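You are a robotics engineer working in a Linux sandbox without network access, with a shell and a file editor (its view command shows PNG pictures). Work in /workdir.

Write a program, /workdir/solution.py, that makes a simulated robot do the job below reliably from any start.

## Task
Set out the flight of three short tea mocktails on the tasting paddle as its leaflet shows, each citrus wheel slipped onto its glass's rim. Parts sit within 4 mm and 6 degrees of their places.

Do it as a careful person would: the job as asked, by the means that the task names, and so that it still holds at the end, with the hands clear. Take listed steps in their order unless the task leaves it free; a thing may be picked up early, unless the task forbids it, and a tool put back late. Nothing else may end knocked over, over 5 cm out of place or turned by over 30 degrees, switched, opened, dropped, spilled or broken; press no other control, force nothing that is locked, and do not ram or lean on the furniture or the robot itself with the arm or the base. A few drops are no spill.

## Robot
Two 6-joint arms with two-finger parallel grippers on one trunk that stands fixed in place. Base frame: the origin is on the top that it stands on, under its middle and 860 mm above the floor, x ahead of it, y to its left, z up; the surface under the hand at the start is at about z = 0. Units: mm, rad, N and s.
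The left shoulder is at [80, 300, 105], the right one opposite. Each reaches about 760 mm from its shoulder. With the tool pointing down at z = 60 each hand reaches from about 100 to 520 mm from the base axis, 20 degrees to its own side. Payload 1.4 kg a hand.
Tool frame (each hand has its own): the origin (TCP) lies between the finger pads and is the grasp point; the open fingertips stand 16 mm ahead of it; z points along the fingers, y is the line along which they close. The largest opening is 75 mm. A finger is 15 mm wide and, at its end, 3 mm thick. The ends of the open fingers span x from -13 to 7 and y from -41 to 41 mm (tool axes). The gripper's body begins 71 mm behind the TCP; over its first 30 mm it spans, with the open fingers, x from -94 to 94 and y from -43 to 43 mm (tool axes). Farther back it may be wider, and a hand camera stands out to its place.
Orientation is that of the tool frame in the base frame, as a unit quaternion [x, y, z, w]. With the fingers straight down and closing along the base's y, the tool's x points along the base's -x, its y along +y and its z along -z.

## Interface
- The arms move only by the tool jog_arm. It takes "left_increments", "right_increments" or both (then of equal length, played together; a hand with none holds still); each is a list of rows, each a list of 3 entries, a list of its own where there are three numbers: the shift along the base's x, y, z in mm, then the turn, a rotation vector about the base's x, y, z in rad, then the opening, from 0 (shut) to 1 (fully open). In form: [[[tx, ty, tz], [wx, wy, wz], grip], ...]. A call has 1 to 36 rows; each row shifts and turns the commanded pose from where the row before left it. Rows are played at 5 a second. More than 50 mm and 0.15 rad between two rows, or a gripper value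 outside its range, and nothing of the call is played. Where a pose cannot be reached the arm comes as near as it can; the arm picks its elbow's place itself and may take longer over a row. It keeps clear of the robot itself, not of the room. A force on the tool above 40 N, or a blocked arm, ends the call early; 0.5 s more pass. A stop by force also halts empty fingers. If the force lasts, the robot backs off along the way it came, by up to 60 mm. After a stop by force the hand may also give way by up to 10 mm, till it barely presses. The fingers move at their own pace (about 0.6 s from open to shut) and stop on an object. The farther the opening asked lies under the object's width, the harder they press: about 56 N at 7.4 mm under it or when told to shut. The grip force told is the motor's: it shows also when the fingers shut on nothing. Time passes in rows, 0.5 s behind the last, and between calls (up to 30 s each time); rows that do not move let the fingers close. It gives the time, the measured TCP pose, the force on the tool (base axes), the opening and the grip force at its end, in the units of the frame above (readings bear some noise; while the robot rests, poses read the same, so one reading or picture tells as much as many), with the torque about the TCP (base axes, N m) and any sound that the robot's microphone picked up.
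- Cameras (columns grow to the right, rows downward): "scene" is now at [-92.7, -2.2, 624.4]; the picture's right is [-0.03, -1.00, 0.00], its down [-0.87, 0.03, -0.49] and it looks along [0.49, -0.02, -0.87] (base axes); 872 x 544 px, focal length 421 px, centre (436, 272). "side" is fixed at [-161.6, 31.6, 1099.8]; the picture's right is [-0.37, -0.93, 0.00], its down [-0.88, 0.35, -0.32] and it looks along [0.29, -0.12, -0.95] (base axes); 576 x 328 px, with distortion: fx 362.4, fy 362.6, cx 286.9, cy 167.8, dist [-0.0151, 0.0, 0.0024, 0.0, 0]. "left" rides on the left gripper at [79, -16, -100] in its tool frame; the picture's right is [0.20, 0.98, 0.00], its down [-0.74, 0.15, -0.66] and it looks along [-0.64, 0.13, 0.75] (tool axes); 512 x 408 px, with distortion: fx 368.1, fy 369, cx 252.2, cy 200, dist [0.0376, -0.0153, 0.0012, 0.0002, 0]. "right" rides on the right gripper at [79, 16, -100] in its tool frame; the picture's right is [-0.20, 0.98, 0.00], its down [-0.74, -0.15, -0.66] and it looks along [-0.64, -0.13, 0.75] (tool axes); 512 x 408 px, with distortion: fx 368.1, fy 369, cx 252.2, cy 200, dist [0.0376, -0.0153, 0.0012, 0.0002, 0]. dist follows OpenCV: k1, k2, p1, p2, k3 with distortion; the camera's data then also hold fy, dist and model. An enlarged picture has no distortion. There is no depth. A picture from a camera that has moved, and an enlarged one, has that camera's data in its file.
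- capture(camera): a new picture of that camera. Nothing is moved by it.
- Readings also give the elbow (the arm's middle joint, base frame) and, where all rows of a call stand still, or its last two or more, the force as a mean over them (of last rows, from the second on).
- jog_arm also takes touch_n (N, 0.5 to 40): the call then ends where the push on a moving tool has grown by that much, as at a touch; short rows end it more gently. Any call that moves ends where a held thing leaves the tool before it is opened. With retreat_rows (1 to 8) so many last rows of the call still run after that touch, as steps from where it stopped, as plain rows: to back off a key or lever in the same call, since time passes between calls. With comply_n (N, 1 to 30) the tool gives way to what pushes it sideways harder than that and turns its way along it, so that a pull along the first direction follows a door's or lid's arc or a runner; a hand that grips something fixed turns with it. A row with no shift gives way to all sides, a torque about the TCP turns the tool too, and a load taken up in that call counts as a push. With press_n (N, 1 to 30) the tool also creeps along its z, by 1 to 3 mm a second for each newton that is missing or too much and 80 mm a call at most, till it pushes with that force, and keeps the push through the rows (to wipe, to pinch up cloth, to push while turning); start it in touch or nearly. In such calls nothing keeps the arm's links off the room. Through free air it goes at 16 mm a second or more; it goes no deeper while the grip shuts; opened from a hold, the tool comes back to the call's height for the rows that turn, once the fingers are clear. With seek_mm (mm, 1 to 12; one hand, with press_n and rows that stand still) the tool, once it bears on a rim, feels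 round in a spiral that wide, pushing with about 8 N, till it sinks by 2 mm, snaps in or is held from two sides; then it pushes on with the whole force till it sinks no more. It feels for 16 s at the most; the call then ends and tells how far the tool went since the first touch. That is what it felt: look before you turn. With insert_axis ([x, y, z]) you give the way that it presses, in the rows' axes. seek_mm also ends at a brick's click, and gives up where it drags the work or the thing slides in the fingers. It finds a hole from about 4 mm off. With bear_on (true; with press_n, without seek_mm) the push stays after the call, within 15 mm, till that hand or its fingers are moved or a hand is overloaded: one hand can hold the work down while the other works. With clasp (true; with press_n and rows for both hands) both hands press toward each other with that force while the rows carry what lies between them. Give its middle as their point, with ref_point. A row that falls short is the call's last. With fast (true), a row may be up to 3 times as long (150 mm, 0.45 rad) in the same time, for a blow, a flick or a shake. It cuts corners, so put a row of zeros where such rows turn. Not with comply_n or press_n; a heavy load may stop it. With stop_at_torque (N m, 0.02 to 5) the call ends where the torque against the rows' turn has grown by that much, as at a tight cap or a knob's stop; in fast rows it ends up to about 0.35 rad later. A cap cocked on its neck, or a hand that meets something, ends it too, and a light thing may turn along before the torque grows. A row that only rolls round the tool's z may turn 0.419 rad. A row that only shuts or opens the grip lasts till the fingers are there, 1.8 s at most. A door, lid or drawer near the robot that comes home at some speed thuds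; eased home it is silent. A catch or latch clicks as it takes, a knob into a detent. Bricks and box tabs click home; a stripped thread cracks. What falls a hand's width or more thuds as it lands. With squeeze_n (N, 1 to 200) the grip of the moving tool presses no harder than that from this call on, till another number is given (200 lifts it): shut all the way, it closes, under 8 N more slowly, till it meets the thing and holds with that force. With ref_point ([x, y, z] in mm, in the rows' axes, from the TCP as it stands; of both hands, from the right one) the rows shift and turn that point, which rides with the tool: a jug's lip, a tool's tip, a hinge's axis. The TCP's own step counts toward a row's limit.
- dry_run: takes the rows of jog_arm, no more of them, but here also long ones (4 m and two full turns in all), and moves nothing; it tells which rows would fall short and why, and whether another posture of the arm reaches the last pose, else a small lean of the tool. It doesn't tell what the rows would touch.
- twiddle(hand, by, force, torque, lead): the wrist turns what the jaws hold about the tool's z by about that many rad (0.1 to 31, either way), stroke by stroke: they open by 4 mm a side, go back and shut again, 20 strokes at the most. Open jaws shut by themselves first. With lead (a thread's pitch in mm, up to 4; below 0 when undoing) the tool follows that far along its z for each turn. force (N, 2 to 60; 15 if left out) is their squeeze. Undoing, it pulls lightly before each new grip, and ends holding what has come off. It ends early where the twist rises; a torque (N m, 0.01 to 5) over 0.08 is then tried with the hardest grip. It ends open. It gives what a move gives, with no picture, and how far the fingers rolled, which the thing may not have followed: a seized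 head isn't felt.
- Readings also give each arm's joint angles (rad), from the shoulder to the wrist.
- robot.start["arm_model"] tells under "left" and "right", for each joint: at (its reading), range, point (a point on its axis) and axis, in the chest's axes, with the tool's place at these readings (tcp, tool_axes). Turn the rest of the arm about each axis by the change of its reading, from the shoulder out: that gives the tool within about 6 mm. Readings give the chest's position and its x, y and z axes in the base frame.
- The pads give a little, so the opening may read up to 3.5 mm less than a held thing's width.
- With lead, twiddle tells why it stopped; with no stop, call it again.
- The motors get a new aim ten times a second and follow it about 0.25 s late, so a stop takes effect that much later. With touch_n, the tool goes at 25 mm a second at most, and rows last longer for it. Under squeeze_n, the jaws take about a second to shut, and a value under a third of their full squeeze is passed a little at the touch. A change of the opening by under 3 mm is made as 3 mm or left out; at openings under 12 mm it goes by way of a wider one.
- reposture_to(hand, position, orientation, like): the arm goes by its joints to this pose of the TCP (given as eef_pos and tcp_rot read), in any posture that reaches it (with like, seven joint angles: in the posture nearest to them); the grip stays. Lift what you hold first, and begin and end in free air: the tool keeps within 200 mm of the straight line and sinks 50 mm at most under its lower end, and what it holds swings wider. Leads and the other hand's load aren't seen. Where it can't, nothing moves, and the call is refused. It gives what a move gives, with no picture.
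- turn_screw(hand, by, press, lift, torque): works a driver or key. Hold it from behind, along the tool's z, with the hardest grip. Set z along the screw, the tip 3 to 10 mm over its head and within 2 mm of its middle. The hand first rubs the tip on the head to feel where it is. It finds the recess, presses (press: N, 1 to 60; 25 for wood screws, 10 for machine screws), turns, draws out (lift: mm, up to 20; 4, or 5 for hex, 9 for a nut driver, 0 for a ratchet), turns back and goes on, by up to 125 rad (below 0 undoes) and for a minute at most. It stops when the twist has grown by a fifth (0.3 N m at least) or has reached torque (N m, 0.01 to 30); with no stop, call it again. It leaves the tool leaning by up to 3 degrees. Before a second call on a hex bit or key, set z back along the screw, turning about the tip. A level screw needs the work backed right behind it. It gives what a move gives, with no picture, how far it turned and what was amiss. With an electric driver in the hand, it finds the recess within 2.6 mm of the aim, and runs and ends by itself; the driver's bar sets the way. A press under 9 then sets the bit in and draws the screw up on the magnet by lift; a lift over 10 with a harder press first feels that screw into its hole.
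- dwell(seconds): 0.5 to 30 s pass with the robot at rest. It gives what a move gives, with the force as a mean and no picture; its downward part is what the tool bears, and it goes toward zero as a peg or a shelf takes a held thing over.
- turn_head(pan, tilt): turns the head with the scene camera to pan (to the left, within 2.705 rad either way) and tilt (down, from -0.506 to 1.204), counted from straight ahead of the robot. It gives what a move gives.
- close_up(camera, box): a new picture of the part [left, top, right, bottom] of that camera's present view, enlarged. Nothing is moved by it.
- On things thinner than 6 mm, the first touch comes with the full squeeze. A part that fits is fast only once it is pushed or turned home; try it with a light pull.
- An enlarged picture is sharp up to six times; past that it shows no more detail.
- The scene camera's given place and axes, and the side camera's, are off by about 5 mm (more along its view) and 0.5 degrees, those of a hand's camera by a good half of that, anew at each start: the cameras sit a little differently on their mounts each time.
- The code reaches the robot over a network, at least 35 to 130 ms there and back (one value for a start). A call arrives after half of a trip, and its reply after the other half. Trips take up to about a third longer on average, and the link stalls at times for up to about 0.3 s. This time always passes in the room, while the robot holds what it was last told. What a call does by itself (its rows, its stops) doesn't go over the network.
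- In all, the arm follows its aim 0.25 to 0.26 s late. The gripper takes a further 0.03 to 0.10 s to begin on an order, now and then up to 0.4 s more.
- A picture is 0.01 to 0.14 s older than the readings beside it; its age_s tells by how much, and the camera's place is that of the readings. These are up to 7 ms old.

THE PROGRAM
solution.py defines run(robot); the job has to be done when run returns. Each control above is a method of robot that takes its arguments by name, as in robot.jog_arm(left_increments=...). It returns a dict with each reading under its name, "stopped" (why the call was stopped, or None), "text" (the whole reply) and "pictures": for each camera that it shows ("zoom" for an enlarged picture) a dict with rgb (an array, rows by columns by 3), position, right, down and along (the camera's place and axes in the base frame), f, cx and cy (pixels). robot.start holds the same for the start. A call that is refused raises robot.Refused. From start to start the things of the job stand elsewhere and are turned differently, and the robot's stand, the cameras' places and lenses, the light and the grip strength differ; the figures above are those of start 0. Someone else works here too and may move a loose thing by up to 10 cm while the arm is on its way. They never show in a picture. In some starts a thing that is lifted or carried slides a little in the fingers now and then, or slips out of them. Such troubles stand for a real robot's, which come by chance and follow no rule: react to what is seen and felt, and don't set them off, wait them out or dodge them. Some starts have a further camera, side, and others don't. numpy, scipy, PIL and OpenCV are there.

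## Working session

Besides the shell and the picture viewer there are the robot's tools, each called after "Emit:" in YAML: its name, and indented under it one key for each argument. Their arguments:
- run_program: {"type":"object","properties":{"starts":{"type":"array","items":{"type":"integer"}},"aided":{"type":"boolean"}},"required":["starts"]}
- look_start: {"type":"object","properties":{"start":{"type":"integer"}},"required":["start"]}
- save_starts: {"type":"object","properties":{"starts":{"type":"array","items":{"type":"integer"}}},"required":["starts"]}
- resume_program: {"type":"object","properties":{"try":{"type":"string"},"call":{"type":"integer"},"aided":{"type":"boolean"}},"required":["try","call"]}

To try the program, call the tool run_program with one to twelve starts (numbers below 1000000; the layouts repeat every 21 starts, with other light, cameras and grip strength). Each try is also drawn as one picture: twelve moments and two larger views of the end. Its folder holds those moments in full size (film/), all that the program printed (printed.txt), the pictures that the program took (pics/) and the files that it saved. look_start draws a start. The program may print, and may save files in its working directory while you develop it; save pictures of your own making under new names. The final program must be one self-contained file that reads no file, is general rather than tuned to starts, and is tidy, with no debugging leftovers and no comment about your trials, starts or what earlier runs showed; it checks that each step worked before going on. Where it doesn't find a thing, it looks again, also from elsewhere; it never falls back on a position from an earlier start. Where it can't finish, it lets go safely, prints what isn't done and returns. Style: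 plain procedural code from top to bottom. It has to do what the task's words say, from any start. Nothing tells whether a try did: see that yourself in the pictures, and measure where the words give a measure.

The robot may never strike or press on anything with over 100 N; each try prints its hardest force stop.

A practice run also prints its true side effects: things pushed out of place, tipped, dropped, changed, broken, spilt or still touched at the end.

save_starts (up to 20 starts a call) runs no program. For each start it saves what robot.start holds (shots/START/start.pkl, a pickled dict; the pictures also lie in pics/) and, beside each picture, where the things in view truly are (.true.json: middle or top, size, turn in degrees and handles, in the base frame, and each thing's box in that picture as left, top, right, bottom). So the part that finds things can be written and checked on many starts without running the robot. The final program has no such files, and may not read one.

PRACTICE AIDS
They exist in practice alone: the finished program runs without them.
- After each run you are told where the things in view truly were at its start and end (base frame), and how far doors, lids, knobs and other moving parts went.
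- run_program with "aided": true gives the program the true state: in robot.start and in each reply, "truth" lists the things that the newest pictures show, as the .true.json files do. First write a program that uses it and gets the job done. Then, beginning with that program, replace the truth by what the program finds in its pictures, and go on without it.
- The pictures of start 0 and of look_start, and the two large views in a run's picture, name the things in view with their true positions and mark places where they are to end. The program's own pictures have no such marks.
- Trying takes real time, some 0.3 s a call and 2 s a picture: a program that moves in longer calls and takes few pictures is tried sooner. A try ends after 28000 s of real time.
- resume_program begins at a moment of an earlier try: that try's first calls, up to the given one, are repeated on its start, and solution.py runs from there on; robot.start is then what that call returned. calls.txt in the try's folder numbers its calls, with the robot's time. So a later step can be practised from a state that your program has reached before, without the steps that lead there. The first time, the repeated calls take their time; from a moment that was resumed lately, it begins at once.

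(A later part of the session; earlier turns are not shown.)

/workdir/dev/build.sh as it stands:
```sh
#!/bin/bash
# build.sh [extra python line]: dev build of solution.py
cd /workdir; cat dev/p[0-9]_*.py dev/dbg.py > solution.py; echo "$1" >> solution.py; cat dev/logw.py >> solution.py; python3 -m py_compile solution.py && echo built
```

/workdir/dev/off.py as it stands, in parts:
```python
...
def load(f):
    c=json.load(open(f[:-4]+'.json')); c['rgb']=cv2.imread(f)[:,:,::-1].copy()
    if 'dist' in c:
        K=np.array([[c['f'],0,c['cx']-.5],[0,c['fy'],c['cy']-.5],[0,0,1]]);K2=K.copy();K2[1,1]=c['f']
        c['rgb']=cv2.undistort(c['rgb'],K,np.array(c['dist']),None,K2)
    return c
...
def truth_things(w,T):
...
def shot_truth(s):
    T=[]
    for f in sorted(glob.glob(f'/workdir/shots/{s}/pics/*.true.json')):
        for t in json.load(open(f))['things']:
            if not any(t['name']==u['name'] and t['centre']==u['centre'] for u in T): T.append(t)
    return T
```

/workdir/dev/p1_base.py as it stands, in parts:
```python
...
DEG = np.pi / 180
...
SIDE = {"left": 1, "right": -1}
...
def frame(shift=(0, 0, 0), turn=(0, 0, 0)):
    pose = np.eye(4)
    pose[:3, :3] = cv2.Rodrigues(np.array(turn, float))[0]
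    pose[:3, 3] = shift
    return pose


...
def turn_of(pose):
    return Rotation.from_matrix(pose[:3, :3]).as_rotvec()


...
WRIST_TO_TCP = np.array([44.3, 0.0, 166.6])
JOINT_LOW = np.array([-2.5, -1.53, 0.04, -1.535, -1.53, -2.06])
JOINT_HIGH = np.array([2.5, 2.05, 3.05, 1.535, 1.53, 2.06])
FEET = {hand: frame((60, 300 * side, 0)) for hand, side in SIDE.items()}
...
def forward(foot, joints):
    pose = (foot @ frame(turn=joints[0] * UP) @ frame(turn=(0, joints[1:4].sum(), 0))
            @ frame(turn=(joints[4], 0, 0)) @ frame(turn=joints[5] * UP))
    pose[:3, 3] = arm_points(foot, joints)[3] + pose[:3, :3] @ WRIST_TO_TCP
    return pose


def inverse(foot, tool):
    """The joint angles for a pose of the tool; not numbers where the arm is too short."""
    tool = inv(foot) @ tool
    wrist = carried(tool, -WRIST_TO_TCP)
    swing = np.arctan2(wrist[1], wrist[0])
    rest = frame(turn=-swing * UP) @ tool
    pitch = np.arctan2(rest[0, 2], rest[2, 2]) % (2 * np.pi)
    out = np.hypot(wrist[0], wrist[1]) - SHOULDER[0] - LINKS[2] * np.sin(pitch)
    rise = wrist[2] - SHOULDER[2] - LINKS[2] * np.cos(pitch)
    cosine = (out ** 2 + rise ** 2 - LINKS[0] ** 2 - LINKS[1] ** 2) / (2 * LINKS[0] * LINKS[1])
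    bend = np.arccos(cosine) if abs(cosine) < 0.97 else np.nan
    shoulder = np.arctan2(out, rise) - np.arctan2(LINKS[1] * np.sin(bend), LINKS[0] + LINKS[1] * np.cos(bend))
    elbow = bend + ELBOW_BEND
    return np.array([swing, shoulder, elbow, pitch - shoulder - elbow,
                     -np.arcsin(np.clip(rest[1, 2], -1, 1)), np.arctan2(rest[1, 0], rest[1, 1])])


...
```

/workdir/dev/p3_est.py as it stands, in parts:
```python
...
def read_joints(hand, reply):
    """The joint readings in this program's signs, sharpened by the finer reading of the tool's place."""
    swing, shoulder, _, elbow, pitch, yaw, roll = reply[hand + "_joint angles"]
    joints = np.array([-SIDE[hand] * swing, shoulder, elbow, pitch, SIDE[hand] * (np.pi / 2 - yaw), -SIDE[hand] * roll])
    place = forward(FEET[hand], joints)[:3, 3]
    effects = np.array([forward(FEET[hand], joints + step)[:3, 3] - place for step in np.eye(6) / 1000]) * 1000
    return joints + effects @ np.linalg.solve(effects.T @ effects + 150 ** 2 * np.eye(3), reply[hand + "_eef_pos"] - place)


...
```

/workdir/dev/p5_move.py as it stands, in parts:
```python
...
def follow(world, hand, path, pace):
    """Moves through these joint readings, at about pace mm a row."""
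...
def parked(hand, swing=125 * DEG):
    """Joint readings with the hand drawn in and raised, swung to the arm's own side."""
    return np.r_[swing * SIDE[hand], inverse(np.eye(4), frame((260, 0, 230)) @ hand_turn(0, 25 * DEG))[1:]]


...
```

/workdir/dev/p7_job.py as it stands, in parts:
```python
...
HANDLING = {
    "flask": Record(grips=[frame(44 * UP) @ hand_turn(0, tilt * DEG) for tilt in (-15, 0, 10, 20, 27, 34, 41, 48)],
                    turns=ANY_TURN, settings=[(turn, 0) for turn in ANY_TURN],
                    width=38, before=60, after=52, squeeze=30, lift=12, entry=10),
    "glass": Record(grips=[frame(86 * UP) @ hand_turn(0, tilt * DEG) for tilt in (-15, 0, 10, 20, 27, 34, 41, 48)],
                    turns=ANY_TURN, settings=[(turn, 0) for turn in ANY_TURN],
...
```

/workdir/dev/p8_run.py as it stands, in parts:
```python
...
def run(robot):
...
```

```bash
cd /workdir; cat dev/p7_job.py dev/p8_run.py dev/dbg.py dev/logw.py
```

```text
# ---------------------------------------------------------------- grasps

def tip_grip(x, z, tilt):
    """A grip with the middle of the fingertips at this point of a flat thing."""
    return frame((x, 0, z)) @ hand_turn(0, tilt * DEG) @ frame((0, 0, -15))


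ANY_TURN = [frame(turn=heading * DEG * UP) for heading in range(0, 360, 15)]
ANY_TILT = [turn @ frame(turn=(0, -tilt * DEG, 0)) for turn in ANY_TURN for tilt in (-10, 5, 15, 22, 30, 40)]
HALF_TURNS = [np.eye(4), frame(turn=np.pi * UP)]
LEANS = [frame(turn=(lean * DEG, 0, 0)) for lean in (0, 2, 4)]

# For each kind of part: the tool's poses on it; the turns that leave it the same; the poses, with
# their costs, in which it may be let go at its place; its width and the fingers' openings before
# the grasp and after it; the squeeze; how far it is lifted from its stand and lowered into its place.
HANDLING = {
    "flask": Record(grips=[frame(44 * UP) @ hand_turn(0, tilt * DEG) for tilt in (-15, 0, 10, 20, 27, 34, 41, 48)],
                    turns=ANY_TURN, settings=[(turn, 0) for turn in ANY_TURN],
                    width=38, before=60, after=52, squeeze=30, lift=12, entry=10),
    "glass": Record(grips=[frame(86 * UP) @ hand_turn(0, tilt * DEG) for tilt in (-15, 0, 10, 20, 27, 34, 41, 48)],
                    turns=ANY_TURN, settings=[(turn, 0) for turn in ANY_TURN],
                    width=58, before=75, after=72, squeeze=20, lift=12, entry=8),
    "ball": Record(grips=[hand_turn(0, 0) @ frame((1, 0, -8))], turns=ANY_TILT,
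                   settings=[(frame(rise * UP) @ turn, 0.5 * rise) for turn in ANY_TILT for rise in (0, 4, 8)],
                   width=30, before=50, after=35, squeeze=12, lift=15, entry=25),
    "wheel": Record(grips=[tip_grip(tilt / 12, 8 + tilt / 12, tilt) for tilt in (0, 10, 20, 30, 40)],
                    turns=HALF_TURNS, settings=[(turn, 0) for turn in HALF_TURNS],
                    width=6, before=26, after=20, squeeze=5, lift=30, entry=23),
    "card": Record(grips=[turn @ tip_grip(x, 30, tilt) for turn in HALF_TURNS for x in (-19, -10) for tilt in (10, 20, 27, 34, 41)],
                   turns=[np.eye(4)], settings=[(lean, 0.3 * k) for k, lean in enumerate(LEANS)],
                   width=2, before=20, after=9, squeeze=15, lift=18, entry=12),
}
STAND_OFF = 45.0
HOVER = 16.0


def backed(tool, distance):
    return tool @ frame((0, 0, -distance))


def chain_cost(model, stages, limit):
    """The summed cost of some poses, each with its opening and load; given up once it passes limit."""
    postures = [joints_for(model, tool) for tool, _, _ in stages]
    if min(joint_room(joints) for joints in postures) < 0.025:
        return np.inf
    total = 0.0
    for joints, (_, width, load) in zip(postures, stages):
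        total += pose_cost(model, joints, width, load)
        if total >= limit:
            return np.inf
    return total


def best_taking(model, thing, source, grip):
    """The cheapest turn of a grip about a thing at source."""
    how, best = HANDLING[thing.kind], Record(cost=np.inf)
    for turn in how.turns:
        tool = source @ turn @ grip
        stages = [(tool, how.before, ()), (backed(tool, STAND_OFF / 2), how.before, ()),
                  (backed(tool, STAND_OFF), how.before, ()), (frame(how.lift * UP) @ tool, how.width, ())]
        cost = chain_cost(model, stages, best.cost)
        if cost < best.cost:
            best = Record(cost=cost, hand=model.hand, turn=turn, grip=grip)
    return best


def best_setting(model, thing, place, grip):
    """The cheapest way to set a thing down at place, with the tool at grip on it."""
    how, best = HANDLING[thing.kind], Record(cost=np.inf)
    load = [(inv(grip), body) for body in thing.shape.solids]
    for setting, extra in how.settings:
        tool = place @ setting @ grip
        stages = [(tool, how.after, ()), (backed(tool, 15), how.after, ()), (backed(tool, 30), how.after, ()),
                  (frame((how.entry + HOVER) * UP) @ tool, how.width, load)]
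        cost = extra + chain_cost(model, stages, best.cost - extra)
        if cost < best.cost:
            best = Record(cost=cost, setting=setting)
    return best


def best_carry(world, thing, source, place):
    """The hand and the grip that suit both the taking at source and the setting down at place."""
    best = Record(cost=np.inf)
    for hand in SIDE:
        model = surroundings(world, hand, thing)
        for grip in HANDLING[thing.kind].grips:
            taking = best_taking(model, thing, source, grip)
            if taking.cost < best.cost:
                taking.cost += best_setting(model, thing, place, grip).cost
                best = taking if taking.cost < best.cost else best
    return best


def place_of(kind, column):
    """A part's place in the paddle's frame."""
    x, rim = COLUMNS[column], GLASS_WELL.floor + 90
    return frame({"flask": (x, FLASK_WELL.y, FLASK_WELL.floor), "glass": (x, GLASS_WELL.y, GLASS_WELL.floor),
                  "ball": (x, GLASS_WELL.y, rim - 12), "wheel": (x + 27.5, GLASS_WELL.y, rim - 2.5),
                  "card": (x, SLOT.y, SLOT.floor)}[kind])


# ---------------------------------------------------------------- taking and setting down

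SLIP = spread((1.2, 0.3, 1.2), (0.6, 2.5, 0.8))
FINGERTIP = (0, 0, 15)


def grip_on(world, thing):
    """The pose of the tool in the frame of the thing that it holds."""
    return inv(pose_of(world, thing.name)) @ pose_of(world, thing.parent)


def take(world, thing, plan):
    how, hand = HANDLING[thing.kind], plan.hand

    def grasp(distance):
        return backed(pose_of(world, thing.name) @ plan.turn @ plan.grip, distance)

    def sight():
        if not look(world, hand, [thing], extent(world, thing, 30)):
            raise Trouble(f"the {thing.name} is not where it was")

    open_to(world, hand, how.before)
    model = arm_model(world, hand)
    travel(world, hand, raised(model, joints_for(model, grasp(STAND_OFF)), 145, 15))
    loosen(world, thing.name, spread((1.5, 1.5, 0), (0, 0, 1)))
    sight()
    travel(world, hand, joints_for(arm_model(world, hand), grasp(STAND_OFF)))
    for distance, tolerance in ((20, 1.2), (0, None)):
        sight()
        glide(world, hand, grasp(distance), FINGERTIP, grasp(0)[:3, 2], 5.0, tolerance, turning=distance > 0)
    shut(world, hand, how.squeeze)
    if not -4 < world.arms[hand].width - how.width < 3:
        raise Trouble(f"the fingers did not close on the {thing.name}")
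    world.fixtures += [(pose_of(world, thing.name), body) for body in thing.stand]
    thing.stand = []
    put(world, thing, hand, inv(plan.grip), spread(0.1, 0.1))
    loosen(world, thing.name, SLIP, plan.grip)
    glide(world, hand, frame(how.lift * UP) @ pose_of(world, hand), FINGERTIP, UP, 4.0)


def look_at_work(world, hand, thing, marks):
    """Looks at a thing and at the marks around it, from the hand and from above."""
    seen = look(world, hand, marks + [thing], extent(world, thing, 70))
    return seen + look(world, "scene", marks + [thing], extent(world, thing, 70))


def set_down(world, thing, place):
    how, hand, paddle = HANDLING[thing.kind], thing.parent, world.things["paddle"]
    marks = [paddle]
    look(world, hand, [thing], extent(world, thing, 15))
    plan = best_setting(surroundings(world, hand), thing, pose_of(world, "paddle") @ place, grip_on(world, thing))
    if plan.cost == np.inf:
        raise Trouble(f"no way to set the {thing.name} down")

    def above(rise):
        return frame(rise * UP) @ pose_of(world, "paddle") @ place @ plan.setting @ grip_on(world, thing)

    def offset():
        return (inv(pose_of(world, "paddle") @ place) @ pose_of(world, thing.name))[:3, 3]

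    def origin():
        return inv(grip_on(world, thing))[:3, 3]

    travel(world, hand, joints_for(arm_model(world, hand), above(how.entry + HOVER)))
    loosen(world, thing.name, SLIP, grip_on(world, thing))
    for attempt in range(5):
        look_at_work(world, hand, thing, marks)
        print('  offset', offset())
        if attempt and norm(offset()[:2]) < 1.0:
            break
        glide(world, hand, above(how.entry + 5), origin(), -UP, 2.0, 0.6, turning=not attempt)
    glide(world, hand, above(0), origin(), -UP, 2.0)
    print('  down', offset())
    loosen(world, thing.name, SLIP, grip_on(world, thing))
    look_at_work(world, hand, thing, marks)
    print('  seat', offset())
    open_to(world, hand, how.after)
    put(world, thing, "paddle", place @ frame(-51 * UP * (thing.kind == "ball")), spread(2, 2))
    tool = pose_of(world, hand)
    glide(world, hand, backed(tool, 30), FINGERTIP, -tool[:3, 2], 5.0)
    look_at_work(world, hand, thing, marks)
    print('  left', world.x[world.blocks[thing.name]] / spread(1, 1))


def calibrate(world, hand):
    """Learns the arm's errors by looking at the paddle from several sides."""
    middle, foot = pose_of(world, "paddle")[:3, 3], FEET[hand][:3, 3]
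    bearing = np.arctan2(*(middle - foot)[1::-1])
    for swing, reach, tilt in ((0, 300, 10), (0.45, 320, 10), (-0.75, 300, 20)):
        out = bearing - SIDE[hand] * swing
        place = foot + (reach * np.cos(out), reach * np.sin(out), 165)
        tool = frame(place) @ hand_turn(np.arctan2(*(middle - place)[1::-1]), tilt * DEG)
        model = arm_model(world, hand)
        travel(world, hand, raised(model, joints_for(model, tool), 165))
        picture = take_picture(world, hand)
        observe_fingers(world, picture)
        observe(world, picture, world.things["paddle"])


STEPS = [("flask", ("red", "yellow", "green")), ("glass", None), ("ball", None),
         ("wheel", ("orange", "lemon", "lime")), ("card", ("red", "yellow", "green"))]


def run(robot):
    world = new_world(robot)
    survey(world)
    for hand in SIDE:
        calibrate(world, hand)
        park(world, hand)
    for kind, colours in STEPS:
        if kind not in ONLY: continue
        waiting = [thing for thing in world.things.values() if thing.kind == kind]
        middle = np.mean([pose_of(world, thing.name)[:3, 3] for thing in waiting], 0)
        for column in sorted(range(3), key=lambda k: -norm((pose_of(world, "paddle") @ place_of(kind, k))[:3, 3] - middle)):
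            place = place_of(kind, column)
            choice = [world.things[f"{colours[column]} {kind}"]] if colours else [thing for thing in waiting if thing.parent is None]
            plans = [(best_carry(world, thing, pose_of(world, thing.name), pose_of(world, "paddle") @ place), thing) for thing in choice]
            plan, thing = min(plans, key=lambda pair: pair[0].cost)
            print('==', thing.name, column, plan.hand, round(plan.cost, 1), 'tilt', round(np.arccos(-(plan.turn @ plan.grip)[2, 2]) / DEG))
            park(world, "left" if plan.hand == "right" else "right")
            take(world, thing, plan)
            set_down(world, thing, place)
    for hand in SIDE:
        park(world, hand)
    take_picture(world, "scene", extent(world, world.things["paddle"], 30))

# ---- dev hooks
np.set_printoptions(suppress=True,linewidth=220,precision=1)
def kind_of(name): return name.split()[-1]
def true_pose(t):
    k=kind_of(t['name']);T=frame(t['centre'],t['yaw']*DEG*UP)
    return T@frame({'paddle':(-30,0,-9),'flask':(0,0,-48.5),'glass':(0,0,-45),'card':(0,0,-20),'wheel':(0,0,-0.3)}.get(k,(0,0,0)))
def truth_things(w,T):
    n={}
    for t in T:
        kd=kind_of(t['name']);n[kd]=n.get(kd,0)+1
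        if kd not in SHAPES: continue
        name='paddle' if kd=='paddle' else f'{kd} {n[kd]}' if kd in('glass','ball') else t['name'].split()[0]+' '+kd
        th=Record(name=name,kind=kd,shape=SHAPES[kd],stand=list(STANDS.get(kd,[])));w.things[name]=th
        P=true_pose(t)
        if kd in('glass','ball','flask'): P=frame(P[:3,3])
        put(w,th,None,P,spread((3,3,.02),(.01,.01,1)))
_FITS=[];_fit=fit_outline;_obs=observe;_glide=glide;_travel=travel;_shut=shut;_last=[None];_NP=[0];_tp=take_picture
def fit_outline(*a):
    _last[0]=_fit(*a);return _last[0]
def take_picture(*a):
    p=_tp(*a);p.call=len(_LG.L)-1;p.truth=_LG.L[-1][2].get('truth');return p
def observe(world,picture,thing):
    rel=lambda: inv(camera_pose(world,picture.camera))@pose_of(world,thing.name)
    r0=rel();ok=_obs(world,picture,thing);f=_last[0]
    if f is not None:
        _FITS.append((picture.call,thing.name,ok,project(picture,carried(r0@nudge(f.change),f.edge[:,:3])).astype('f4')))
        s=''
        T=[t for t in picture.truth or [] if kind_of(t['name'])==thing.kind]
        if T:
            c=carried(pose_of(world,thing.name),{'paddle':(30,0,9),'flask':(0,0,48.5),'glass':(0,0,45),'card':(0,0,20)}.get(thing.kind,(0,0,0)))
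            t=min(T,key=lambda t:norm(c-t['centre']));s='err %s tilt %s/%.1f'%(c-t['centre'],t['tilt'],lean_of(pose_of(world,thing.name))/DEG)
        if picture.call>8 or not ok: print('   ',picture.camera[0],thing.name,'' if ok else 'NO','%.2f/%d'%(f.support,f.count),f.change/spread(1,1),s)
    elif picture.call>8: print('   ',picture.camera[0],thing.name,'hidden')
    return ok
def glide(world,*a,**k):
    n=len(_LG.L);r=_glide(world,*a,**k);print('  glide %.1f %.1f in %d'%(*r,len(_LG.L)-n));return r
def travel(world,hand,goal):
    _travel(world,hand,goal);print('  travel',hand,pose_of(world,hand)[:3,3],'miss',pose_of(world,hand)[:3,3]-tool_at(arm_model(world,hand),goal)[:3,3])
def shut(world,hand,squeeze):
    _shut(world,hand,squeeze);print('  shut',world.arms[hand].width,_LG.L[-1][2][hand+'_grasp_force'])

import pickle as _pk, sys as _sys, traceback as _tb
class _Log:
    def __init__(s,robot):
        s.r=robot; s.start=robot.start; s.Refused=robot.Refused; s.L=[('start',{},s.strip(robot.start))]
    def strip(s,r):
        d=dict(r); d['pictures']={k:{a:b for a,b in v.items() if a!='rgb'} for k,v in r.get('pictures',{}).items()}; return d
    def __getattr__(s,n):
        def f(**k):
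            try: r=getattr(s.r,n)(**k)
            except s.Refused as e:
                s.L.append((n,k,{'refused':str(e)})); raise
            s.L.append((n,k,s.strip(r))); return r
        return f
_run=run
def run(robot):
    lg=_Log(robot); globals()['_LG']=lg; so=_sys.stdout; fo=open('log.txt','w')
    class W:
        nl=True
        def write(s,t):
            if s.nl and t.strip(): fo.write('[%d] '%(len(lg.L)-1))
            fo.write(t); fo.flush(); s.nl=t.endswith('\n')
        def flush(s): pass
    _sys.stdout=W()
    try: _run(lg)
    except Exception:
        t=_tb.format_exc(); print(t); so.write(t[-600:])
    finally:
        _sys.stdout=so; fo.close(); _pk.dump(lg.L,open('log.pkl','wb')); _pk.dump(globals().get('_FITS'),open('fits.pkl','wb'))
```

```bash
cd /workdir; cat runs/012_start0/log.txt; ls runs/012_start0; cat dev/off.py dev/ov.py; cat shots/0/pics/*scene.true.json | head -60
```

```text
[9]   travel left [268.4  86.  165.7] miss [-1.6  0.3  0.7]
    l paddle  0.38/331 [-3.1 -0.5 -0.4 -0.6 -0.   0.1] err [ 0.4 -0.1  0. ] tilt 0/0.0
[11]   travel left [161.1  -3.3 164.4] miss [-1.1 -0.1 -0.6]
    l paddle  0.40/297 [ 0.4  0.9  1.5  0.1 -0.2 -0. ] err [ 0.4 -0.1  0. ] tilt 0/0.0
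[13]   travel left [358.9 288.4 164.6] miss [-0.9  2.1 -0.7]
    l paddle  0.36/354 [-0.9 -1.1 -2.1 -0.3  0.4 -0.1] err [ 0.4 -0.1  0. ] tilt 0/0.0
[16]   travel left [-91.3 510.9 228.1] miss [ 3.6 -2.7 -0.4]
[18]   travel right [254.9 -70.1 164.7] miss [ 0.3  1.5 -0.3]
    r paddle  0.40/314 [-21.2   1.2  18.1   2.1   3.7   1.1] err [ 0.4 -0.1  0. ] tilt 0/0.0
[20]   travel right [139.6   9.1 165.3] miss [-1.3 -0.6  0.1]
    r paddle  0.37/273 [-9.4 -0.6  2.   0.3  1.   0.5] err [ 0.3 -0.1  0. ] tilt 0/0.0
[22]   travel right [ 360.4 -266.8  164.9] miss [ 1.3 -1.8 -0.5]
    r paddle  0.43/361 [ 6.1 -3.1 -7.8 -0.3 -1.   0. ] err [ 0.3 -0.1  0. ] tilt 0/0.0
[25]   travel right [ -64.6 -500.8  218.4] miss [ 1.9  2.1 -0.8]
[25] == red flask 0 right 1.2 tilt 20
[28]   travel right [  51.7 -127.3  145.7] miss [-3.5 -0.   0.7]
    r red flask  0.56/58 [-1.2  4.   1.3  0.2  0.1 -0.1] err [-0.2  0.1  0. ] tilt 0/0.0
[30]   travel right [  53.2 -112.9   87.7] miss [ 1.  -2.2  0.7]
    r red flask  0.44/101 [ 0.8  0.5 -0.4  0.2 -0.1 -0. ] err [-0.2  0.2  0. ] tilt 0/0.0
[38]   glide -0.5 0.6 in 7
    r red flask  0.50/104 [ 0.7 -0.6 -0.5 -0.1 -0.1 -0.1] err [-0.1  0.1  0. ] tilt 0/0.0
[44]   glide -0.1 0.3 in 5
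[45]   shut 36.8 26.8
[49]   glide 0.0 0.3 in 4
    r red flask  0.46/67 [-0.7 -0.1  0.2 -0.1 -0.3  0. ] err [-1.   1.1  0.3] tilt 0/0.7
[52]   travel right [387.8 120.2  80.3] miss [1.4 0.7 2.5]
    r paddle  0.47/27 [-2.7 -1.   0.4 -0.   0.4  0.1] err [ 0.3 -0.1  0. ] tilt 0/0.0
    r red flask  0.45/68 [-0.4  0.1  0.5  0.2 -0.2 -0. ] err [ 1.   2.7 -1.5] tilt 0/0.6
    s paddle  0.43/155 [-0.1 -0.2  0.1 -0.   0.   0. ] err [ 0.2 -0.   0. ] tilt 0/0.0
    s red flask  0.29/56 [-1.2 -0.1  0.8 -0.  -0.3  0. ] err [ 1.1  1.6 -0.6] tilt 0/0.9
[54]   offset [ 2.9  2.3 28.9]
[55] Traceback (most recent call last):
  File "solution.py", line 1176, in run
    try: _run(lg)
         ~~~~^^^^
  File "solution.py", line 1106, in run
    set_down(world, thing, place)
    ~~~~~~~~^^^^^^^^^^^^^^^^^^^^^
  File "solution.py", line 1055, in set_down
    glide(world, hand, above(how.entry + 5), origin(), -UP, 2.0, 0.6, turning=not attempt)
    ~~~~~^^^^^^^^^^^^^^^^^^^^^^^^^^^^^^^^^^^^^^^^^^^^^^^^^^^^^^^^^^^^^^^^^^^^^^^^^^^^^^^^^
  File "solution.py", line 1146, in glide
    n=len(_LG.L);r=_glide(world,*a,**k);print('  glide %.1f %.1f in %d'%(*r,len(_LG.L)-n));return r
                   ~~~~~~^^^^^^^^^^^^^^
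  File "solution.py", line 742, in glide
    step = steps_between([joints_pose(world, hand, pose) for pose in (tool, moved)])
                          ~~~~~~~~~~~^^^^^^^^^^^^^^^^^^^
  File "solution.py", line 752, in joints_pose
    raise Trouble(f"the {hand} arm is too short")
<run_path>.Trouble: the right arm is too short

calls.txt
film
film.png
fits.pkl
log.pkl
log.txt
pics
printed.txt
solution.py
"offline helpers: exec the program parts into this namespace"
import glob,json,pickle,os,sys,time
for _f in sorted(glob.glob('/workdir/dev/p[0-9]_*.py')): exec(compile(open(_f).read(),_f,'exec'))
np.set_printoptions(suppress=True,linewidth=220,precision=2)
def load(f):
    c=json.load(open(f[:-4]+'.json')); c['rgb']=cv2.imread(f)[:,:,::-1].copy()
    if 'dist' in c:
        K=np.array([[c['f'],0,c['cx']-.5],[0,c['fy'],c['cy']-.5],[0,0,1]]);K2=K.copy();K2[1,1]=c['f']
        c['rgb']=cv2.undistort(c['rgb'],K,np.array(c['dist']),None,K2)
    return c
def calls(run):
    L=pickle.load(open(run+'/log.pkl','rb'));fs=[f for f in sorted(glob.glob(run+'/pics/*.png'),key=lambda f:int(os.path.basename(f).split('_')[0])) if '/000_' not in f];k=0;out=[]
    for i,(n,a,r) in enumerate(L):
        f=None
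        if i and r.get('pictures'): f=fs[k];k+=1
        out.append((n,a,r,f))
    for cam in out[0][2]['pictures']: out[0][2]['pictures'][cam]['rgb']=np.zeros((544,872,3) if cam=='scene' else (408,512,3),'u1')
    return out
def kind_of(name): return name.split()[-1]
def true_pose(t):
    k=kind_of(t['name']);T=frame(t['centre'],t['yaw']*DEG*UP)
    return T@frame({'paddle':(-30,0,-9),'flask':(0,0,-48.5),'glass':(0,0,-45),'card':(0,0,-20),'wheel':(0,0,-0.3)}.get(k,(0,0,0)))
def overlay(pic,edge,rel,im=None,col=(0,255,0),s=1):
    im=cv2.resize(pic.rgb,None,fx=s,fy=s,interpolation=cv2.INTER_CUBIC) if im is None else im
    for u in project(pic,carried(rel,edge[:,:3]))*s-.5: cv2.circle(im,(int(u[0]*16),int(u[1]*16)),13,col,-1,16,4)
    return im
def save(f,im): cv2.imwrite(f,np.ascontiguousarray(im[:,:,::-1]))
def tile(ims,cols,w=None):
    if w: ims=[cv2.resize(i,(w,i.shape[0]*w//i.shape[1]),interpolation=cv2.INTER_AREA) for i in ims]
    h=max(i.shape[0] for i in ims);W=max(i.shape[1] for i in ims);ims=[cv2.copyMakeBorder(i,0,h-i.shape[0],0,W-i.shape[1],0) for i in ims]
    while len(ims)%cols: ims.append(ims[0]*0)
    return np.vstack([np.hstack(ims[i:i+cols]) for i in range(0,len(ims),cols)])
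STANDS={'card':[box((-40,40),(-16,16),(-6,11))],'wheel':[box((-1.5,1.5),(-29,29),(-27.5,2)),box((-28,28),(-29,29),(-27.5,-23.5))]}
def truth_things(w,T):
    n={}
    for t in T:
        kd=kind_of(t['name']);n[kd]=n.get(kd,0)+1
        if kd not in SHAPES: continue
        name='paddle' if kd=='paddle' else f'{kd} {n[kd]}' if kd in('glass','ball') else t['name'].split()[0]+' '+kd
        th=Record(name=name,kind=kd,shape=SHAPES[kd],stand=list(STANDS.get(kd,[])));w.things[name]=th
        P=true_pose(t)
        if kd in('glass','ball','flask'): P=frame(P[:3,3])
        put(w,th,None,P,spread((1,1,.02),(.01,.01,.5)))
def shot_truth(s):
    T=[]
    for f in sorted(glob.glob(f'/workdir/shots/{s}/pics/*.true.json')):
        for t in json.load(open(f))['things']:
            if not any(t['name']==u['name'] and t['centre']==u['centre'] for u in T): T.append(t)
    return T
"ov.py run cols width call... : overlays of the fits on the pictures of those calls -> tmp/a.png"
import sys,pickle,glob,cv2,numpy as np,os
run=glob.glob('/workdir/runs/%s*'%sys.argv[1])[0];cols=int(sys.argv[2]);W=int(sys.argv[3])
F=pickle.load(open(run+'/fits.pkl','rb'));L=pickle.load(open(run+'/log.pkl','rb'))
fs=[f for f in sorted(glob.glob(run+'/pics/*.png'),key=lambda f:int(os.path.basename(f).split('_')[0])) if '/000_' not in f]
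idx=[i for i,l in enumerate(L) if i and l[2].get('pictures')];M=dict(zip(idx,fs));ims=[]
for a in sys.argv[4:]:
    c=int(a.rstrip('n'));im=cv2.imread(M[c]);s=W/im.shape[1];im=cv2.resize(im,None,fx=s,fy=s,interpolation=cv2.INTER_CUBIC if s>1 else cv2.INTER_AREA)
    for call,name,ok,px in F:
        if call==c and not a.endswith('n'):
            for u in px*s-.5: cv2.circle(im,(int(u[0]*16),int(u[1]*16)),12,(0,255,0) if ok else (255,0,255),-1,16,4)
    cv2.putText(im,str(c),(4,16),0,.6,(255,255,255),2);ims.append(im)
h=max(i.shape[0] for i in ims);ims=[cv2.copyMakeBorder(i,0,h-i.shape[0],0,max(0,W-i.shape[1]),0)[:,:W] for i in ims]
while len(ims)%cols: ims.append(ims[0]*0)
cv2.imwrite('/workdir/tmp/a.png',np.vstack([np.hstack(ims[i:i+cols]) for i in range(0,len(ims),cols)]))
{"time_s": 0.0, "things": [{"name": "tasting paddle", "centre": [332.0, -9.0, 9.0], "size": [370.0, 156.0, 18.0], "yaw": -92.0, "tilt": 0, "foot_top_z": [0.0, 18.0], "box": [320, 190, 541, 270]}, {"name": "small tulip glass", "centre": [400.0, 229.0, 45.0], "size": [58.0, 58.0, 90.0], "yaw": -12.0, "tilt": 0, "foot_top_z": [0.0, 90.0], "box": [268, 158, 314, 213]}, {"name": "ice ball", "centre": [319.0, 243.0, 15.0], "size": [30.0, 30.0, 30.0], "yaw": 102.0, "tilt": 0, "foot_top_z": [0.0, 30.0], "box": [275, 229, 294, 247]}, {"name": "orange wheel", "centre": [335.0, -280.0, 27.0], "size": [42.0, 6.0, 41.0], "yaw": -88.0, "tilt": 0, "foot_top_z": [7.0, 48.0], "box": [578, 206, 604, 224]}, {"name": "red mocktail flask", "centre": [66.0, -104.0, 49.0], "size": [38.0, 38.0, 97.0], "yaw": 22.0, "tilt": 0, "foot_top_z": [0.0, 97.0], "box": [492, 353, 525, 393]}, {"name": "red name card", "centre": [460.0, 15.0, 26.0], "size": [56.0, 2.0, 40.0], "yaw": -90.0, "tilt": 0, "foot_top_z": [6.0, 46.0], "box": [401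, 158, 433, 172]}, {"name": "small tulip glass", "centre": [317.0, 351.0, 45.0], "size": [58.0, 58.0, 90.0], "yaw": -83.0, "tilt": 0, "foot_top_z": [0.0, 90.0], "box": [179, 200, 236, 256]}, {"name": "ice ball", "centre": [382.0, 454.0, 15.0], "size": [30.0, 30.0, 30.0], "yaw": -25.0, "tilt": 0, "foot_top_z": [0.0, 30.0], "box": [159, 204, 180, 221]}, {"name": "lemon wheel", "centre": [219.0, -285.0, 27.0], "size": [42.0, 6.0, 41.0], "yaw": -88.0, "tilt": 0, "foot_top_z": [7.0, 48.0], "box": [595, 266, 624, 282]}, {"name": "yellow mocktail flask", "centre": [268.0, -449.0, 49.0], "size": [38.0, 38.0, 97.0], "yaw": 3.0, "tilt": 0, "foot_top_z": [0.0, 97.0]}, {"name": "yellow name card", "centre": [459.0, -61.0, 26.0], "size": [56.0, 2.0, 40.0], "yaw": -90.0, "tilt": 0, "foot_top_z": [6.0, 46.0], "box": [443, 157, 474, 171]}, {"name": "small tulip glass", "centre": [398.0, 318.0, 45.0], "size": [58.0, 58.0, 90.0], "yaw": -80.0, "tilt": 0, "foot_top_z": [0.0, 90.0], "box": [212, 160, 263, 216]}, {"name": "ice ball", "centre": [107.0, 103.0, 15.0], "size": [30.0, 30.0, 30.0], "yaw": 100.0, "tilt": 0, "foot_top_z": [0.0, 30.0], "box": [352, 345, 373, 366]}, {"name": "lime wheel", "centre": [277.0, -283.0, 27.0], "size": [42.0, 6.0, 41.0], "yaw": -88.0, "tilt": 0, "foot_top_z": [7.0, 48.0], "box": [586, 235, 613, 252]}, {"name": "green mocktail flask", "centre": [446.0, -297.0, 49.0], "size": [38.0, 38.0, 97.0], "yaw": 177.0, "tilt": 0, "foot_top_z": [0.0, 97.0], "box": [572, 134, 604, 184]}, {"name": "green name card", "centre": [460.0, 91.0, 26.0], "size": [56.0, 2.0, 40.0], "yaw": -90.0, "tilt": 0, "foot_top_z": [6.0, 46.0], "box": [359, 159, 392, 173]}]}
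```

View /workdir/start0/pics/000_scene.png

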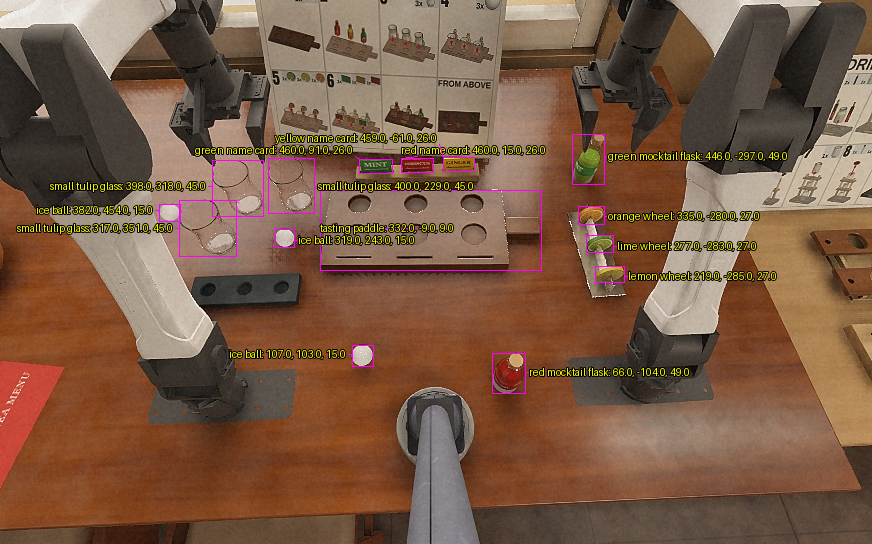

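```bash
cd /workdir; sed -i 's/JOINT_LOW = np.array(\[-2.5, -1.53, 0.04,/JOINT_LOW = np.array([-2.5, -1.53, 0.68,/; s/if abs(cosine) < 0.97 else np.nan/if abs(cosine) < 0.998 else np.nan/' dev/p1_base.py; grep -n "JOINT_LOW =\|0.998" dev/p1_base.py; dev/build.sh "ONLY=('flask','glass','ball','wheel','card')"
```

```text
74:JOINT_LOW = np.array([-2.5, -1.53, 0.68, -1.535, -1.53, -2.06])
103:    bend = np.arccos(cosine) if abs(cosine) < 0.998 else np.nan
built
```

Emit:
run_program:
  starts: [0]
  aided: true

```text
start 0: the program ran to its end; ended at 132 s after 52 calls; force stops 0; side effects: flight flask red is still touched; picture: runs/013_start0/film.png
truly, at the start (base frame, mm): tasting paddle middle [332.0, -9.0, 9.0], turned -92.0 degrees; small tulip glass middle [400.0, 229.0, 45.0], turned -12.0 degrees; ice ball middle [319.0, 243.0, 15.0], turned 102.0 degrees; orange wheel middle [335.0, -280.0, 27.0], turned -88.0 degrees; red mocktail flask middle [66.0, -104.0, 49.0], turned 22.0 degrees; red name card middle [460.0, 15.0, 26.0], turned -90.0 degrees; small tulip glass middle [317.0, 351.0, 45.0], turned -83.0 degrees; ice ball middle [382.0, 454.0, 15.0], turned -25.0 degrees; lemon wheel middle [219.0, -285.0, 27.0], turned -88.0 degrees; yellow mocktail flask middle [268.0, -449.0, 49.0], turned 3.0 degrees; yellow name card middle [459.0, -61.0, 26.0], turned -90.0 degrees; small tulip glass middle [398.0, 318.0, 45.0], turned -80.0 degrees; ice ball middle [107.0, 103.0, 15.0], turned 100.0 degrees; lime wheel middle [277.0, -283.0, 27.0], turned -88.0 degrees; green mocktail flask middle [446.0, -297.0, 49.0], turned 177.0 degrees; green name card middle [460.0, 91.0, 26.0], turned -90.0 degrees
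truly, at the end (base frame, mm): tasting paddle middle [332.0, -9.0, 9.0], turned -92.0 degrees; small tulip glass middle [400.0, 229.0, 45.0], turned -12.0 degrees; ice ball middle [319.0, 243.0, 15.0], turned 102.0 degrees; orange wheel middle [335.0, -280.0, 27.0], turned -88.0 degrees; red mocktail flask middle [66.0, -104.0, 59.0], turned 22.0 degrees; red name card middle [460.0, 15.0, 26.0], turned -90.0 degrees; small tulip glass middle [317.0, 351.0, 45.0], turned -83.0 degrees; ice ball middle [382.0, 454.0, 15.0], turned -25.0 degrees; lemon wheel middle [219.0, -285.0, 27.0], turned -88.0 degrees; yellow mocktail flask middle [268.0, -449.0, 49.0], turned 3.0 degrees; yellow name card middle [459.0, -61.0, 26.0], turned -90.0 degrees; small tulip glass middle [398.0, 318.0, 45.0], turned -80.0 degrees; ice ball middle [107.0, 103.0, 15.0], turned 100.0 degrees; lime wheel middle [277.0, -283.0, 27.0], turned -88.0 degrees; green mocktail flask middle [446.0, -297.0, 49.0], turned 177.0 degrees; green name card middle [460.0, 91.0, 26.0], turned -90.0 degrees
^^^^^^^^^^^
  File "solution.py", line 1048, in set_down
    travel(world, hand, joints_for(arm_model(world, hand), above(how.entry + HOVER)))
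    ~~~~~~^^^^^^^^^^^^^^^^^^^^^^^^^^^^^^^^^^^^^^^^^^^^^^^^^^^^^^^^^^^^^^^^^^^^^^^^^^^
  File "solution.py", line 1148, in travel
    _travel(world,hand,goal);print('  travel',hand,pose_of(world,hand)[:3,3],'miss',pose_of(world,hand)[:3,3]-tool_at(arm_model(world,hand),goal)[:3,3])
    ~~~~~~~^^^^^^^^^^^^^^^^^
  File "solution.py", line 850, in travel
    raise Trouble(f"no clear way for the {hand} arm")
<run_path>.Trouble: no clear way for the left arm
```

```bash
cd /workdir; tail -n +14 runs/013_start0/log.txt | head -30; cat dev/mv.py; cat tmp/pl.py
```

```text
[25]   travel right [ -62.2 -498.9  222.4] miss [ 0.9  1.8 -0.8]
[25] == red flask 0 left 1.4 tilt 0
[28]   travel left [ 63.9 -89.1 148.1] miss [0.  0.8 3.2]
    l red flask  0.47/94 [-1.9 -0.5  3.5 -0.7  0.4 -0.1] err [-0.1 -0.1  0. ] tilt 0/0.0
[30]   travel left [  65.6 -100.4   90.2] miss [-0.2  3.9 -0.3]
    l red flask  0.48/101 [-0.2  0.2  0.8 -0.1  0.1 -0.1] err [-0.   0.1  0. ] tilt 0/0.0
[39]   glide -0.7 0.7 in 8
    l red flask  0.48/101 [-0.4 -1.4  0.7 -0.2  0.1 -0. ] err [-0.1 -0.1  0. ] tilt 0/0.0
[45]   glide 0.4 0.5 in 5
[46]   shut 37.1 27.0
[51]   glide 0.4 0.2 in 5
    l red flask  0.57/73 [ 0.9 -0.1  2.9 -0.3  0.2 -0. ] err [0.7 0.1 2.2] tilt 0/0.4
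[52] Traceback (most recent call last):
  File "solution.py", line 1176, in run
    try: _run(lg)
         ~~~~^^^^
  File "solution.py", line 1106, in run
    set_down(world, thing, place)
    ~~~~~~~~^^^^^^^^^^^^^^^^^^^^^
  File "solution.py", line 1048, in set_down
    travel(world, hand, joints_for(arm_model(world, hand), above(how.entry + HOVER)))
    ~~~~~~^^^^^^^^^^^^^^^^^^^^^^^^^^^^^^^^^^^^^^^^^^^^^^^^^^^^^^^^^^^^^^^^^^^^^^^^^^^
  File "solution.py", line 1148, in travel
    _travel(world,hand,goal);print('  travel',hand,pose_of(world,hand)[:3,3],'miss',pose_of(world,hand)[:3,3]-tool_at(arm_model(world,hand),goal)[:3,3])
    ~~~~~~~^^^^^^^^^^^^^^^^^
  File "solution.py", line 850, in travel
    raise Trouble(f"no clear way for the {hand} arm")
<run_path>.Trouble: no clear way for the left arm

exec(open('/workdir/dev/off.py').read())
run=glob.glob('/workdir/runs/%s*'%sys.argv[1])[0];L=pickle.load(open(run+'/log.pkl','rb'));a0,a1=map(int,sys.argv[2:4])
np.set_printoptions(precision=1)
P=lambda r,h:frame(r[h+'_eef_pos'],Rotation.from_quat(r[h+'_tcp_rot']).as_rotvec())
cmd={h:P(L[0][2],h) for h in SIDE};last=L[0][2]
for i,(n,a,r) in enumerate(L):
    if n!='jog_arm': continue
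    for h in SIDE:
        if h+'_increments' in a:
            c0=inverse(h,cmd[h])
            for s,t,g in a[h+'_increments']:
                cmd[h]=frame(cmd[h][:3,3]+s,t)@frame(turn=turn_of(cmd[h]))
            c1=inverse(h,cmd[h]);q0=inverse(h,P(last,h));q1=inverse(h,P(r,h))
            if a0<=i<=a1: print(i,h[0],len(a[h+'_increments']),'dcmd',(c1-c0)*1e3,'dq',(q1-q0)*1e3,'lag',(c1-q1)*1e3,'dp',P(r,h)[:3,3]-P(last,h)[:3,3],r['stopped'] or '')
    last=r
exec(open('dev/off.py').read())
import sys
def desc(w,th,src,pl):
    t0=time.time();b=best_carry(w,th,src,pl)
    if not np.isfinite(b.cost): return 'X%s'%src[:2,3].round()
    s=best_setting(w,b.hand,surroundings(w,b.hand,th),th,pl,b.grip);t=pl@s.setting@b.grip
    return '%s%d/%.0f+%.0f'%(b.hand[0],round(np.degrees(np.arccos(-t[2,2]))),b.cost-s.cost,s.cost)
for s in map(int,sys.argv[1:]):
    w=new_world(Record(start=pickle.load(open(f'shots/{s}/start.pkl','rb'))));truth_things(w,shot_truth(s));t0=time.time()
    for h in SIDE: w.arms[h].joints=parked(h)
    out=[]
    for kd,names in(('flask',['red flask','yellow flask','green flask']),('glass',['glass 1','glass 2','glass 3']),('ball',['ball 1','ball 2','ball 3']),('wheel',['orange wheel','lemon wheel','lime wheel']),('card',['red card','yellow card','green card'])):
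        P=pose_of(w,'paddle');mid=np.mean([pose_of(w,n)[:3,3] for n in names if n in w.things],0)
        for c in sorted(range(3),key=lambda c:-norm(carried(P,place_of(kd,c)[:3,3])-mid)):
            if names[c] not in w.things: out.append('?');continue
            th=w.things[names[c]];out.append(desc(w,th,pose_of(w,th.name),P@place_of(kd,c)))
            th.stand=[];put(w,th,'paddle',place_of(kd,c)@frame(-50*UP*(kd=='ball')),np.ones(6))
        out.append('|')
    print(s,' '.join(out),'%.0fs'%(time.time()-t0),flush=True)
```

```bash
cd /workdir; cat > dev/mock.py <<'EOF'
"mock.py starts...: kinematic dry run of the whole job (no vision), to test the planner"
exec(open('/workdir/dev/off.py').read())
import traceback
class Mock:
    def __init__(s,start):
        s.start=start;s.q={h:read_joints(h,start) for h in SIDE};s.cmd={h:forward(FEET[h],s.q[h]) for h in SIDE};s.w={h:75. for h in SIDE};s.rows=0;s.calls=0;s.hold=0
    def reply(s):
        r={'stopped':None}
        for h in SIDE:
            a,b,c,d,e,f=s.q[h];sg=SIDE[h]
            r[h+'_joint angles']=[-sg*a,b,0,c,d,np.pi/2-sg*e,-sg*f];r[h+'_eef_pos']=s.cmd[h][:3,3].copy();r[h+'_width']=s.w[h];r[h+'_grasp_force']=10
        return r
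    def jog_arm(s,**k):
        s.calls+=1
        for h in SIDE:
            for t,w,g in k.get(h+'_increments',[]):
                assert norm(t)<50 and norm(w)<.15
                s.cmd[h]=frame(s.cmd[h][:3,3]+t,w)@frame(turn=turn_of(s.cmd[h]));s.q[h]=inverse(FEET[h],s.cmd[h]);s.w[h]=75*g if g else s.hold-1;s.rows+=1
        return s.reply()
def survey(world):
    for hand in SIDE: follow(world, hand, [parked(hand, 0), parked(hand)], 28.0)
    truth_things(world,shot_truth(S))
def take_picture(*a): return None
def observe(*a): return True
def observe_fingers(*a): return True
_take=take;_travel=travel;_nw=new_world;out=[]
def new_world(r):
    global W;W=_nw(r);return W
def take(w,t,plan):
    w.robot.hold=HANDLING[t.kind].width;out.append('%s%s%d/%.0f'%(t.kind[0],plan.hand[0].upper(),round(np.arccos(-(plan.turn @ plan.grip)[2, 2]) / DEG),plan.cost));return _take(w,t,plan)
def travel(w,h,g):
    global LAST;LAST=(h,g);t=time.time();r=_travel(w,h,g)
    if time.time()-t>4: out.append('(%.0fs)'%(time.time()-t))
    return r
_print=print
def print(*a): pass
ONLY=('flask','glass','ball','wheel','card')
if __name__=='__main__':
  for S in map(int,sys.argv[1:]):
    out.clear();t0=time.time();R=Mock(pickle.load(open(f'/workdir/shots/{S}/start.pkl','rb')))
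    try: run(R)
    except Exception as e:
        out.append('!! %r line %s'%(e,[f.lineno for f in traceback.extract_tb(e.__traceback__) if 'p8' in f.filename]))
    _print(S,' '.join(out),'%.0fs'%(time.time()-t0),R.calls,flush=True)
EOF
export OMP_NUM_THREADS=1 OPENBLAS_NUM_THREADS=1; (timeout 500 python3 dev/mock.py 0 1 2 3 > tmp/m1.txt 2>&1 &  timeout 500 python3 dev/mock.py 4 5 6 7 > tmp/m2.txt 2>&1; wait); cat tmp/m1.txt tmp/m2.txt
```

```text
0 fL0/1 (11s) fR10/0 fR10/0 gL20/1 gL10/1 gL10/0 bL10/20 bL10/20 bL5/20 wR30/8 wR10/7 wR10/7 cL41/9 cR34/9 cR27/12 67s 668
1 fR10/0 (5s) fR10/0 (5s) fR10/0 (5s) gR0/1 !! Trouble('no clear way for the right arm') line [121, 24] 40s 131
2 fL27/2 fR10/0 fR15/1 gL20/1 gL10/0 gL10/0 bR5/20 bL10/20 bL15/20 wR20/7 wR10/6 wR10/7 cL41/9 cR27/12 cR41/8 50s 676
3 fR10/0 (5s) fR10/0 fR10/0 gR10/1 gL20/1 gL10/0 bR10/20 bL10/20 bL5/20 wR10/7 wR10/6 wR0/7 cL41/8 cR34/9 cR27/12 55s 668
4 fL10/0 fR27/1 (6s) fR10/0 gL10/0 gL10/0 gL10/0 bL10/20 bL10/20 bL5/20 wR40/9 wR30/7 wR10/6 cL20/13 cL34/10 cR27/12 60s 665
5 (11s) fR15/5 fR10/0 fR10/0 (5s) gL10/0 gL10/0 gL0/1 bL10/20 bL10/20 bL10/23 wR30/8 wR10/6 wR10/6 cL41/9 cR34/9 cR27/12 66s 668
6 fL20/1 fR10/0 fR10/0 gR10/0 gL10/0 gL10/0 bL10/20 bL10/20 bL10/20 wR30/8 wR10/7 wR10/7 cL41/9 cR34/9 cR27/12 42s 667
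7 fL34/3 fR20/0 fR10/0 (5s) gL10/0 gL10/1 gL10/0 bL10/20 bL10/20 bL10/20 wR30/8 wR20/6 wR10/6 cL20/13 cL41/9 cR27/12 44s 669
```

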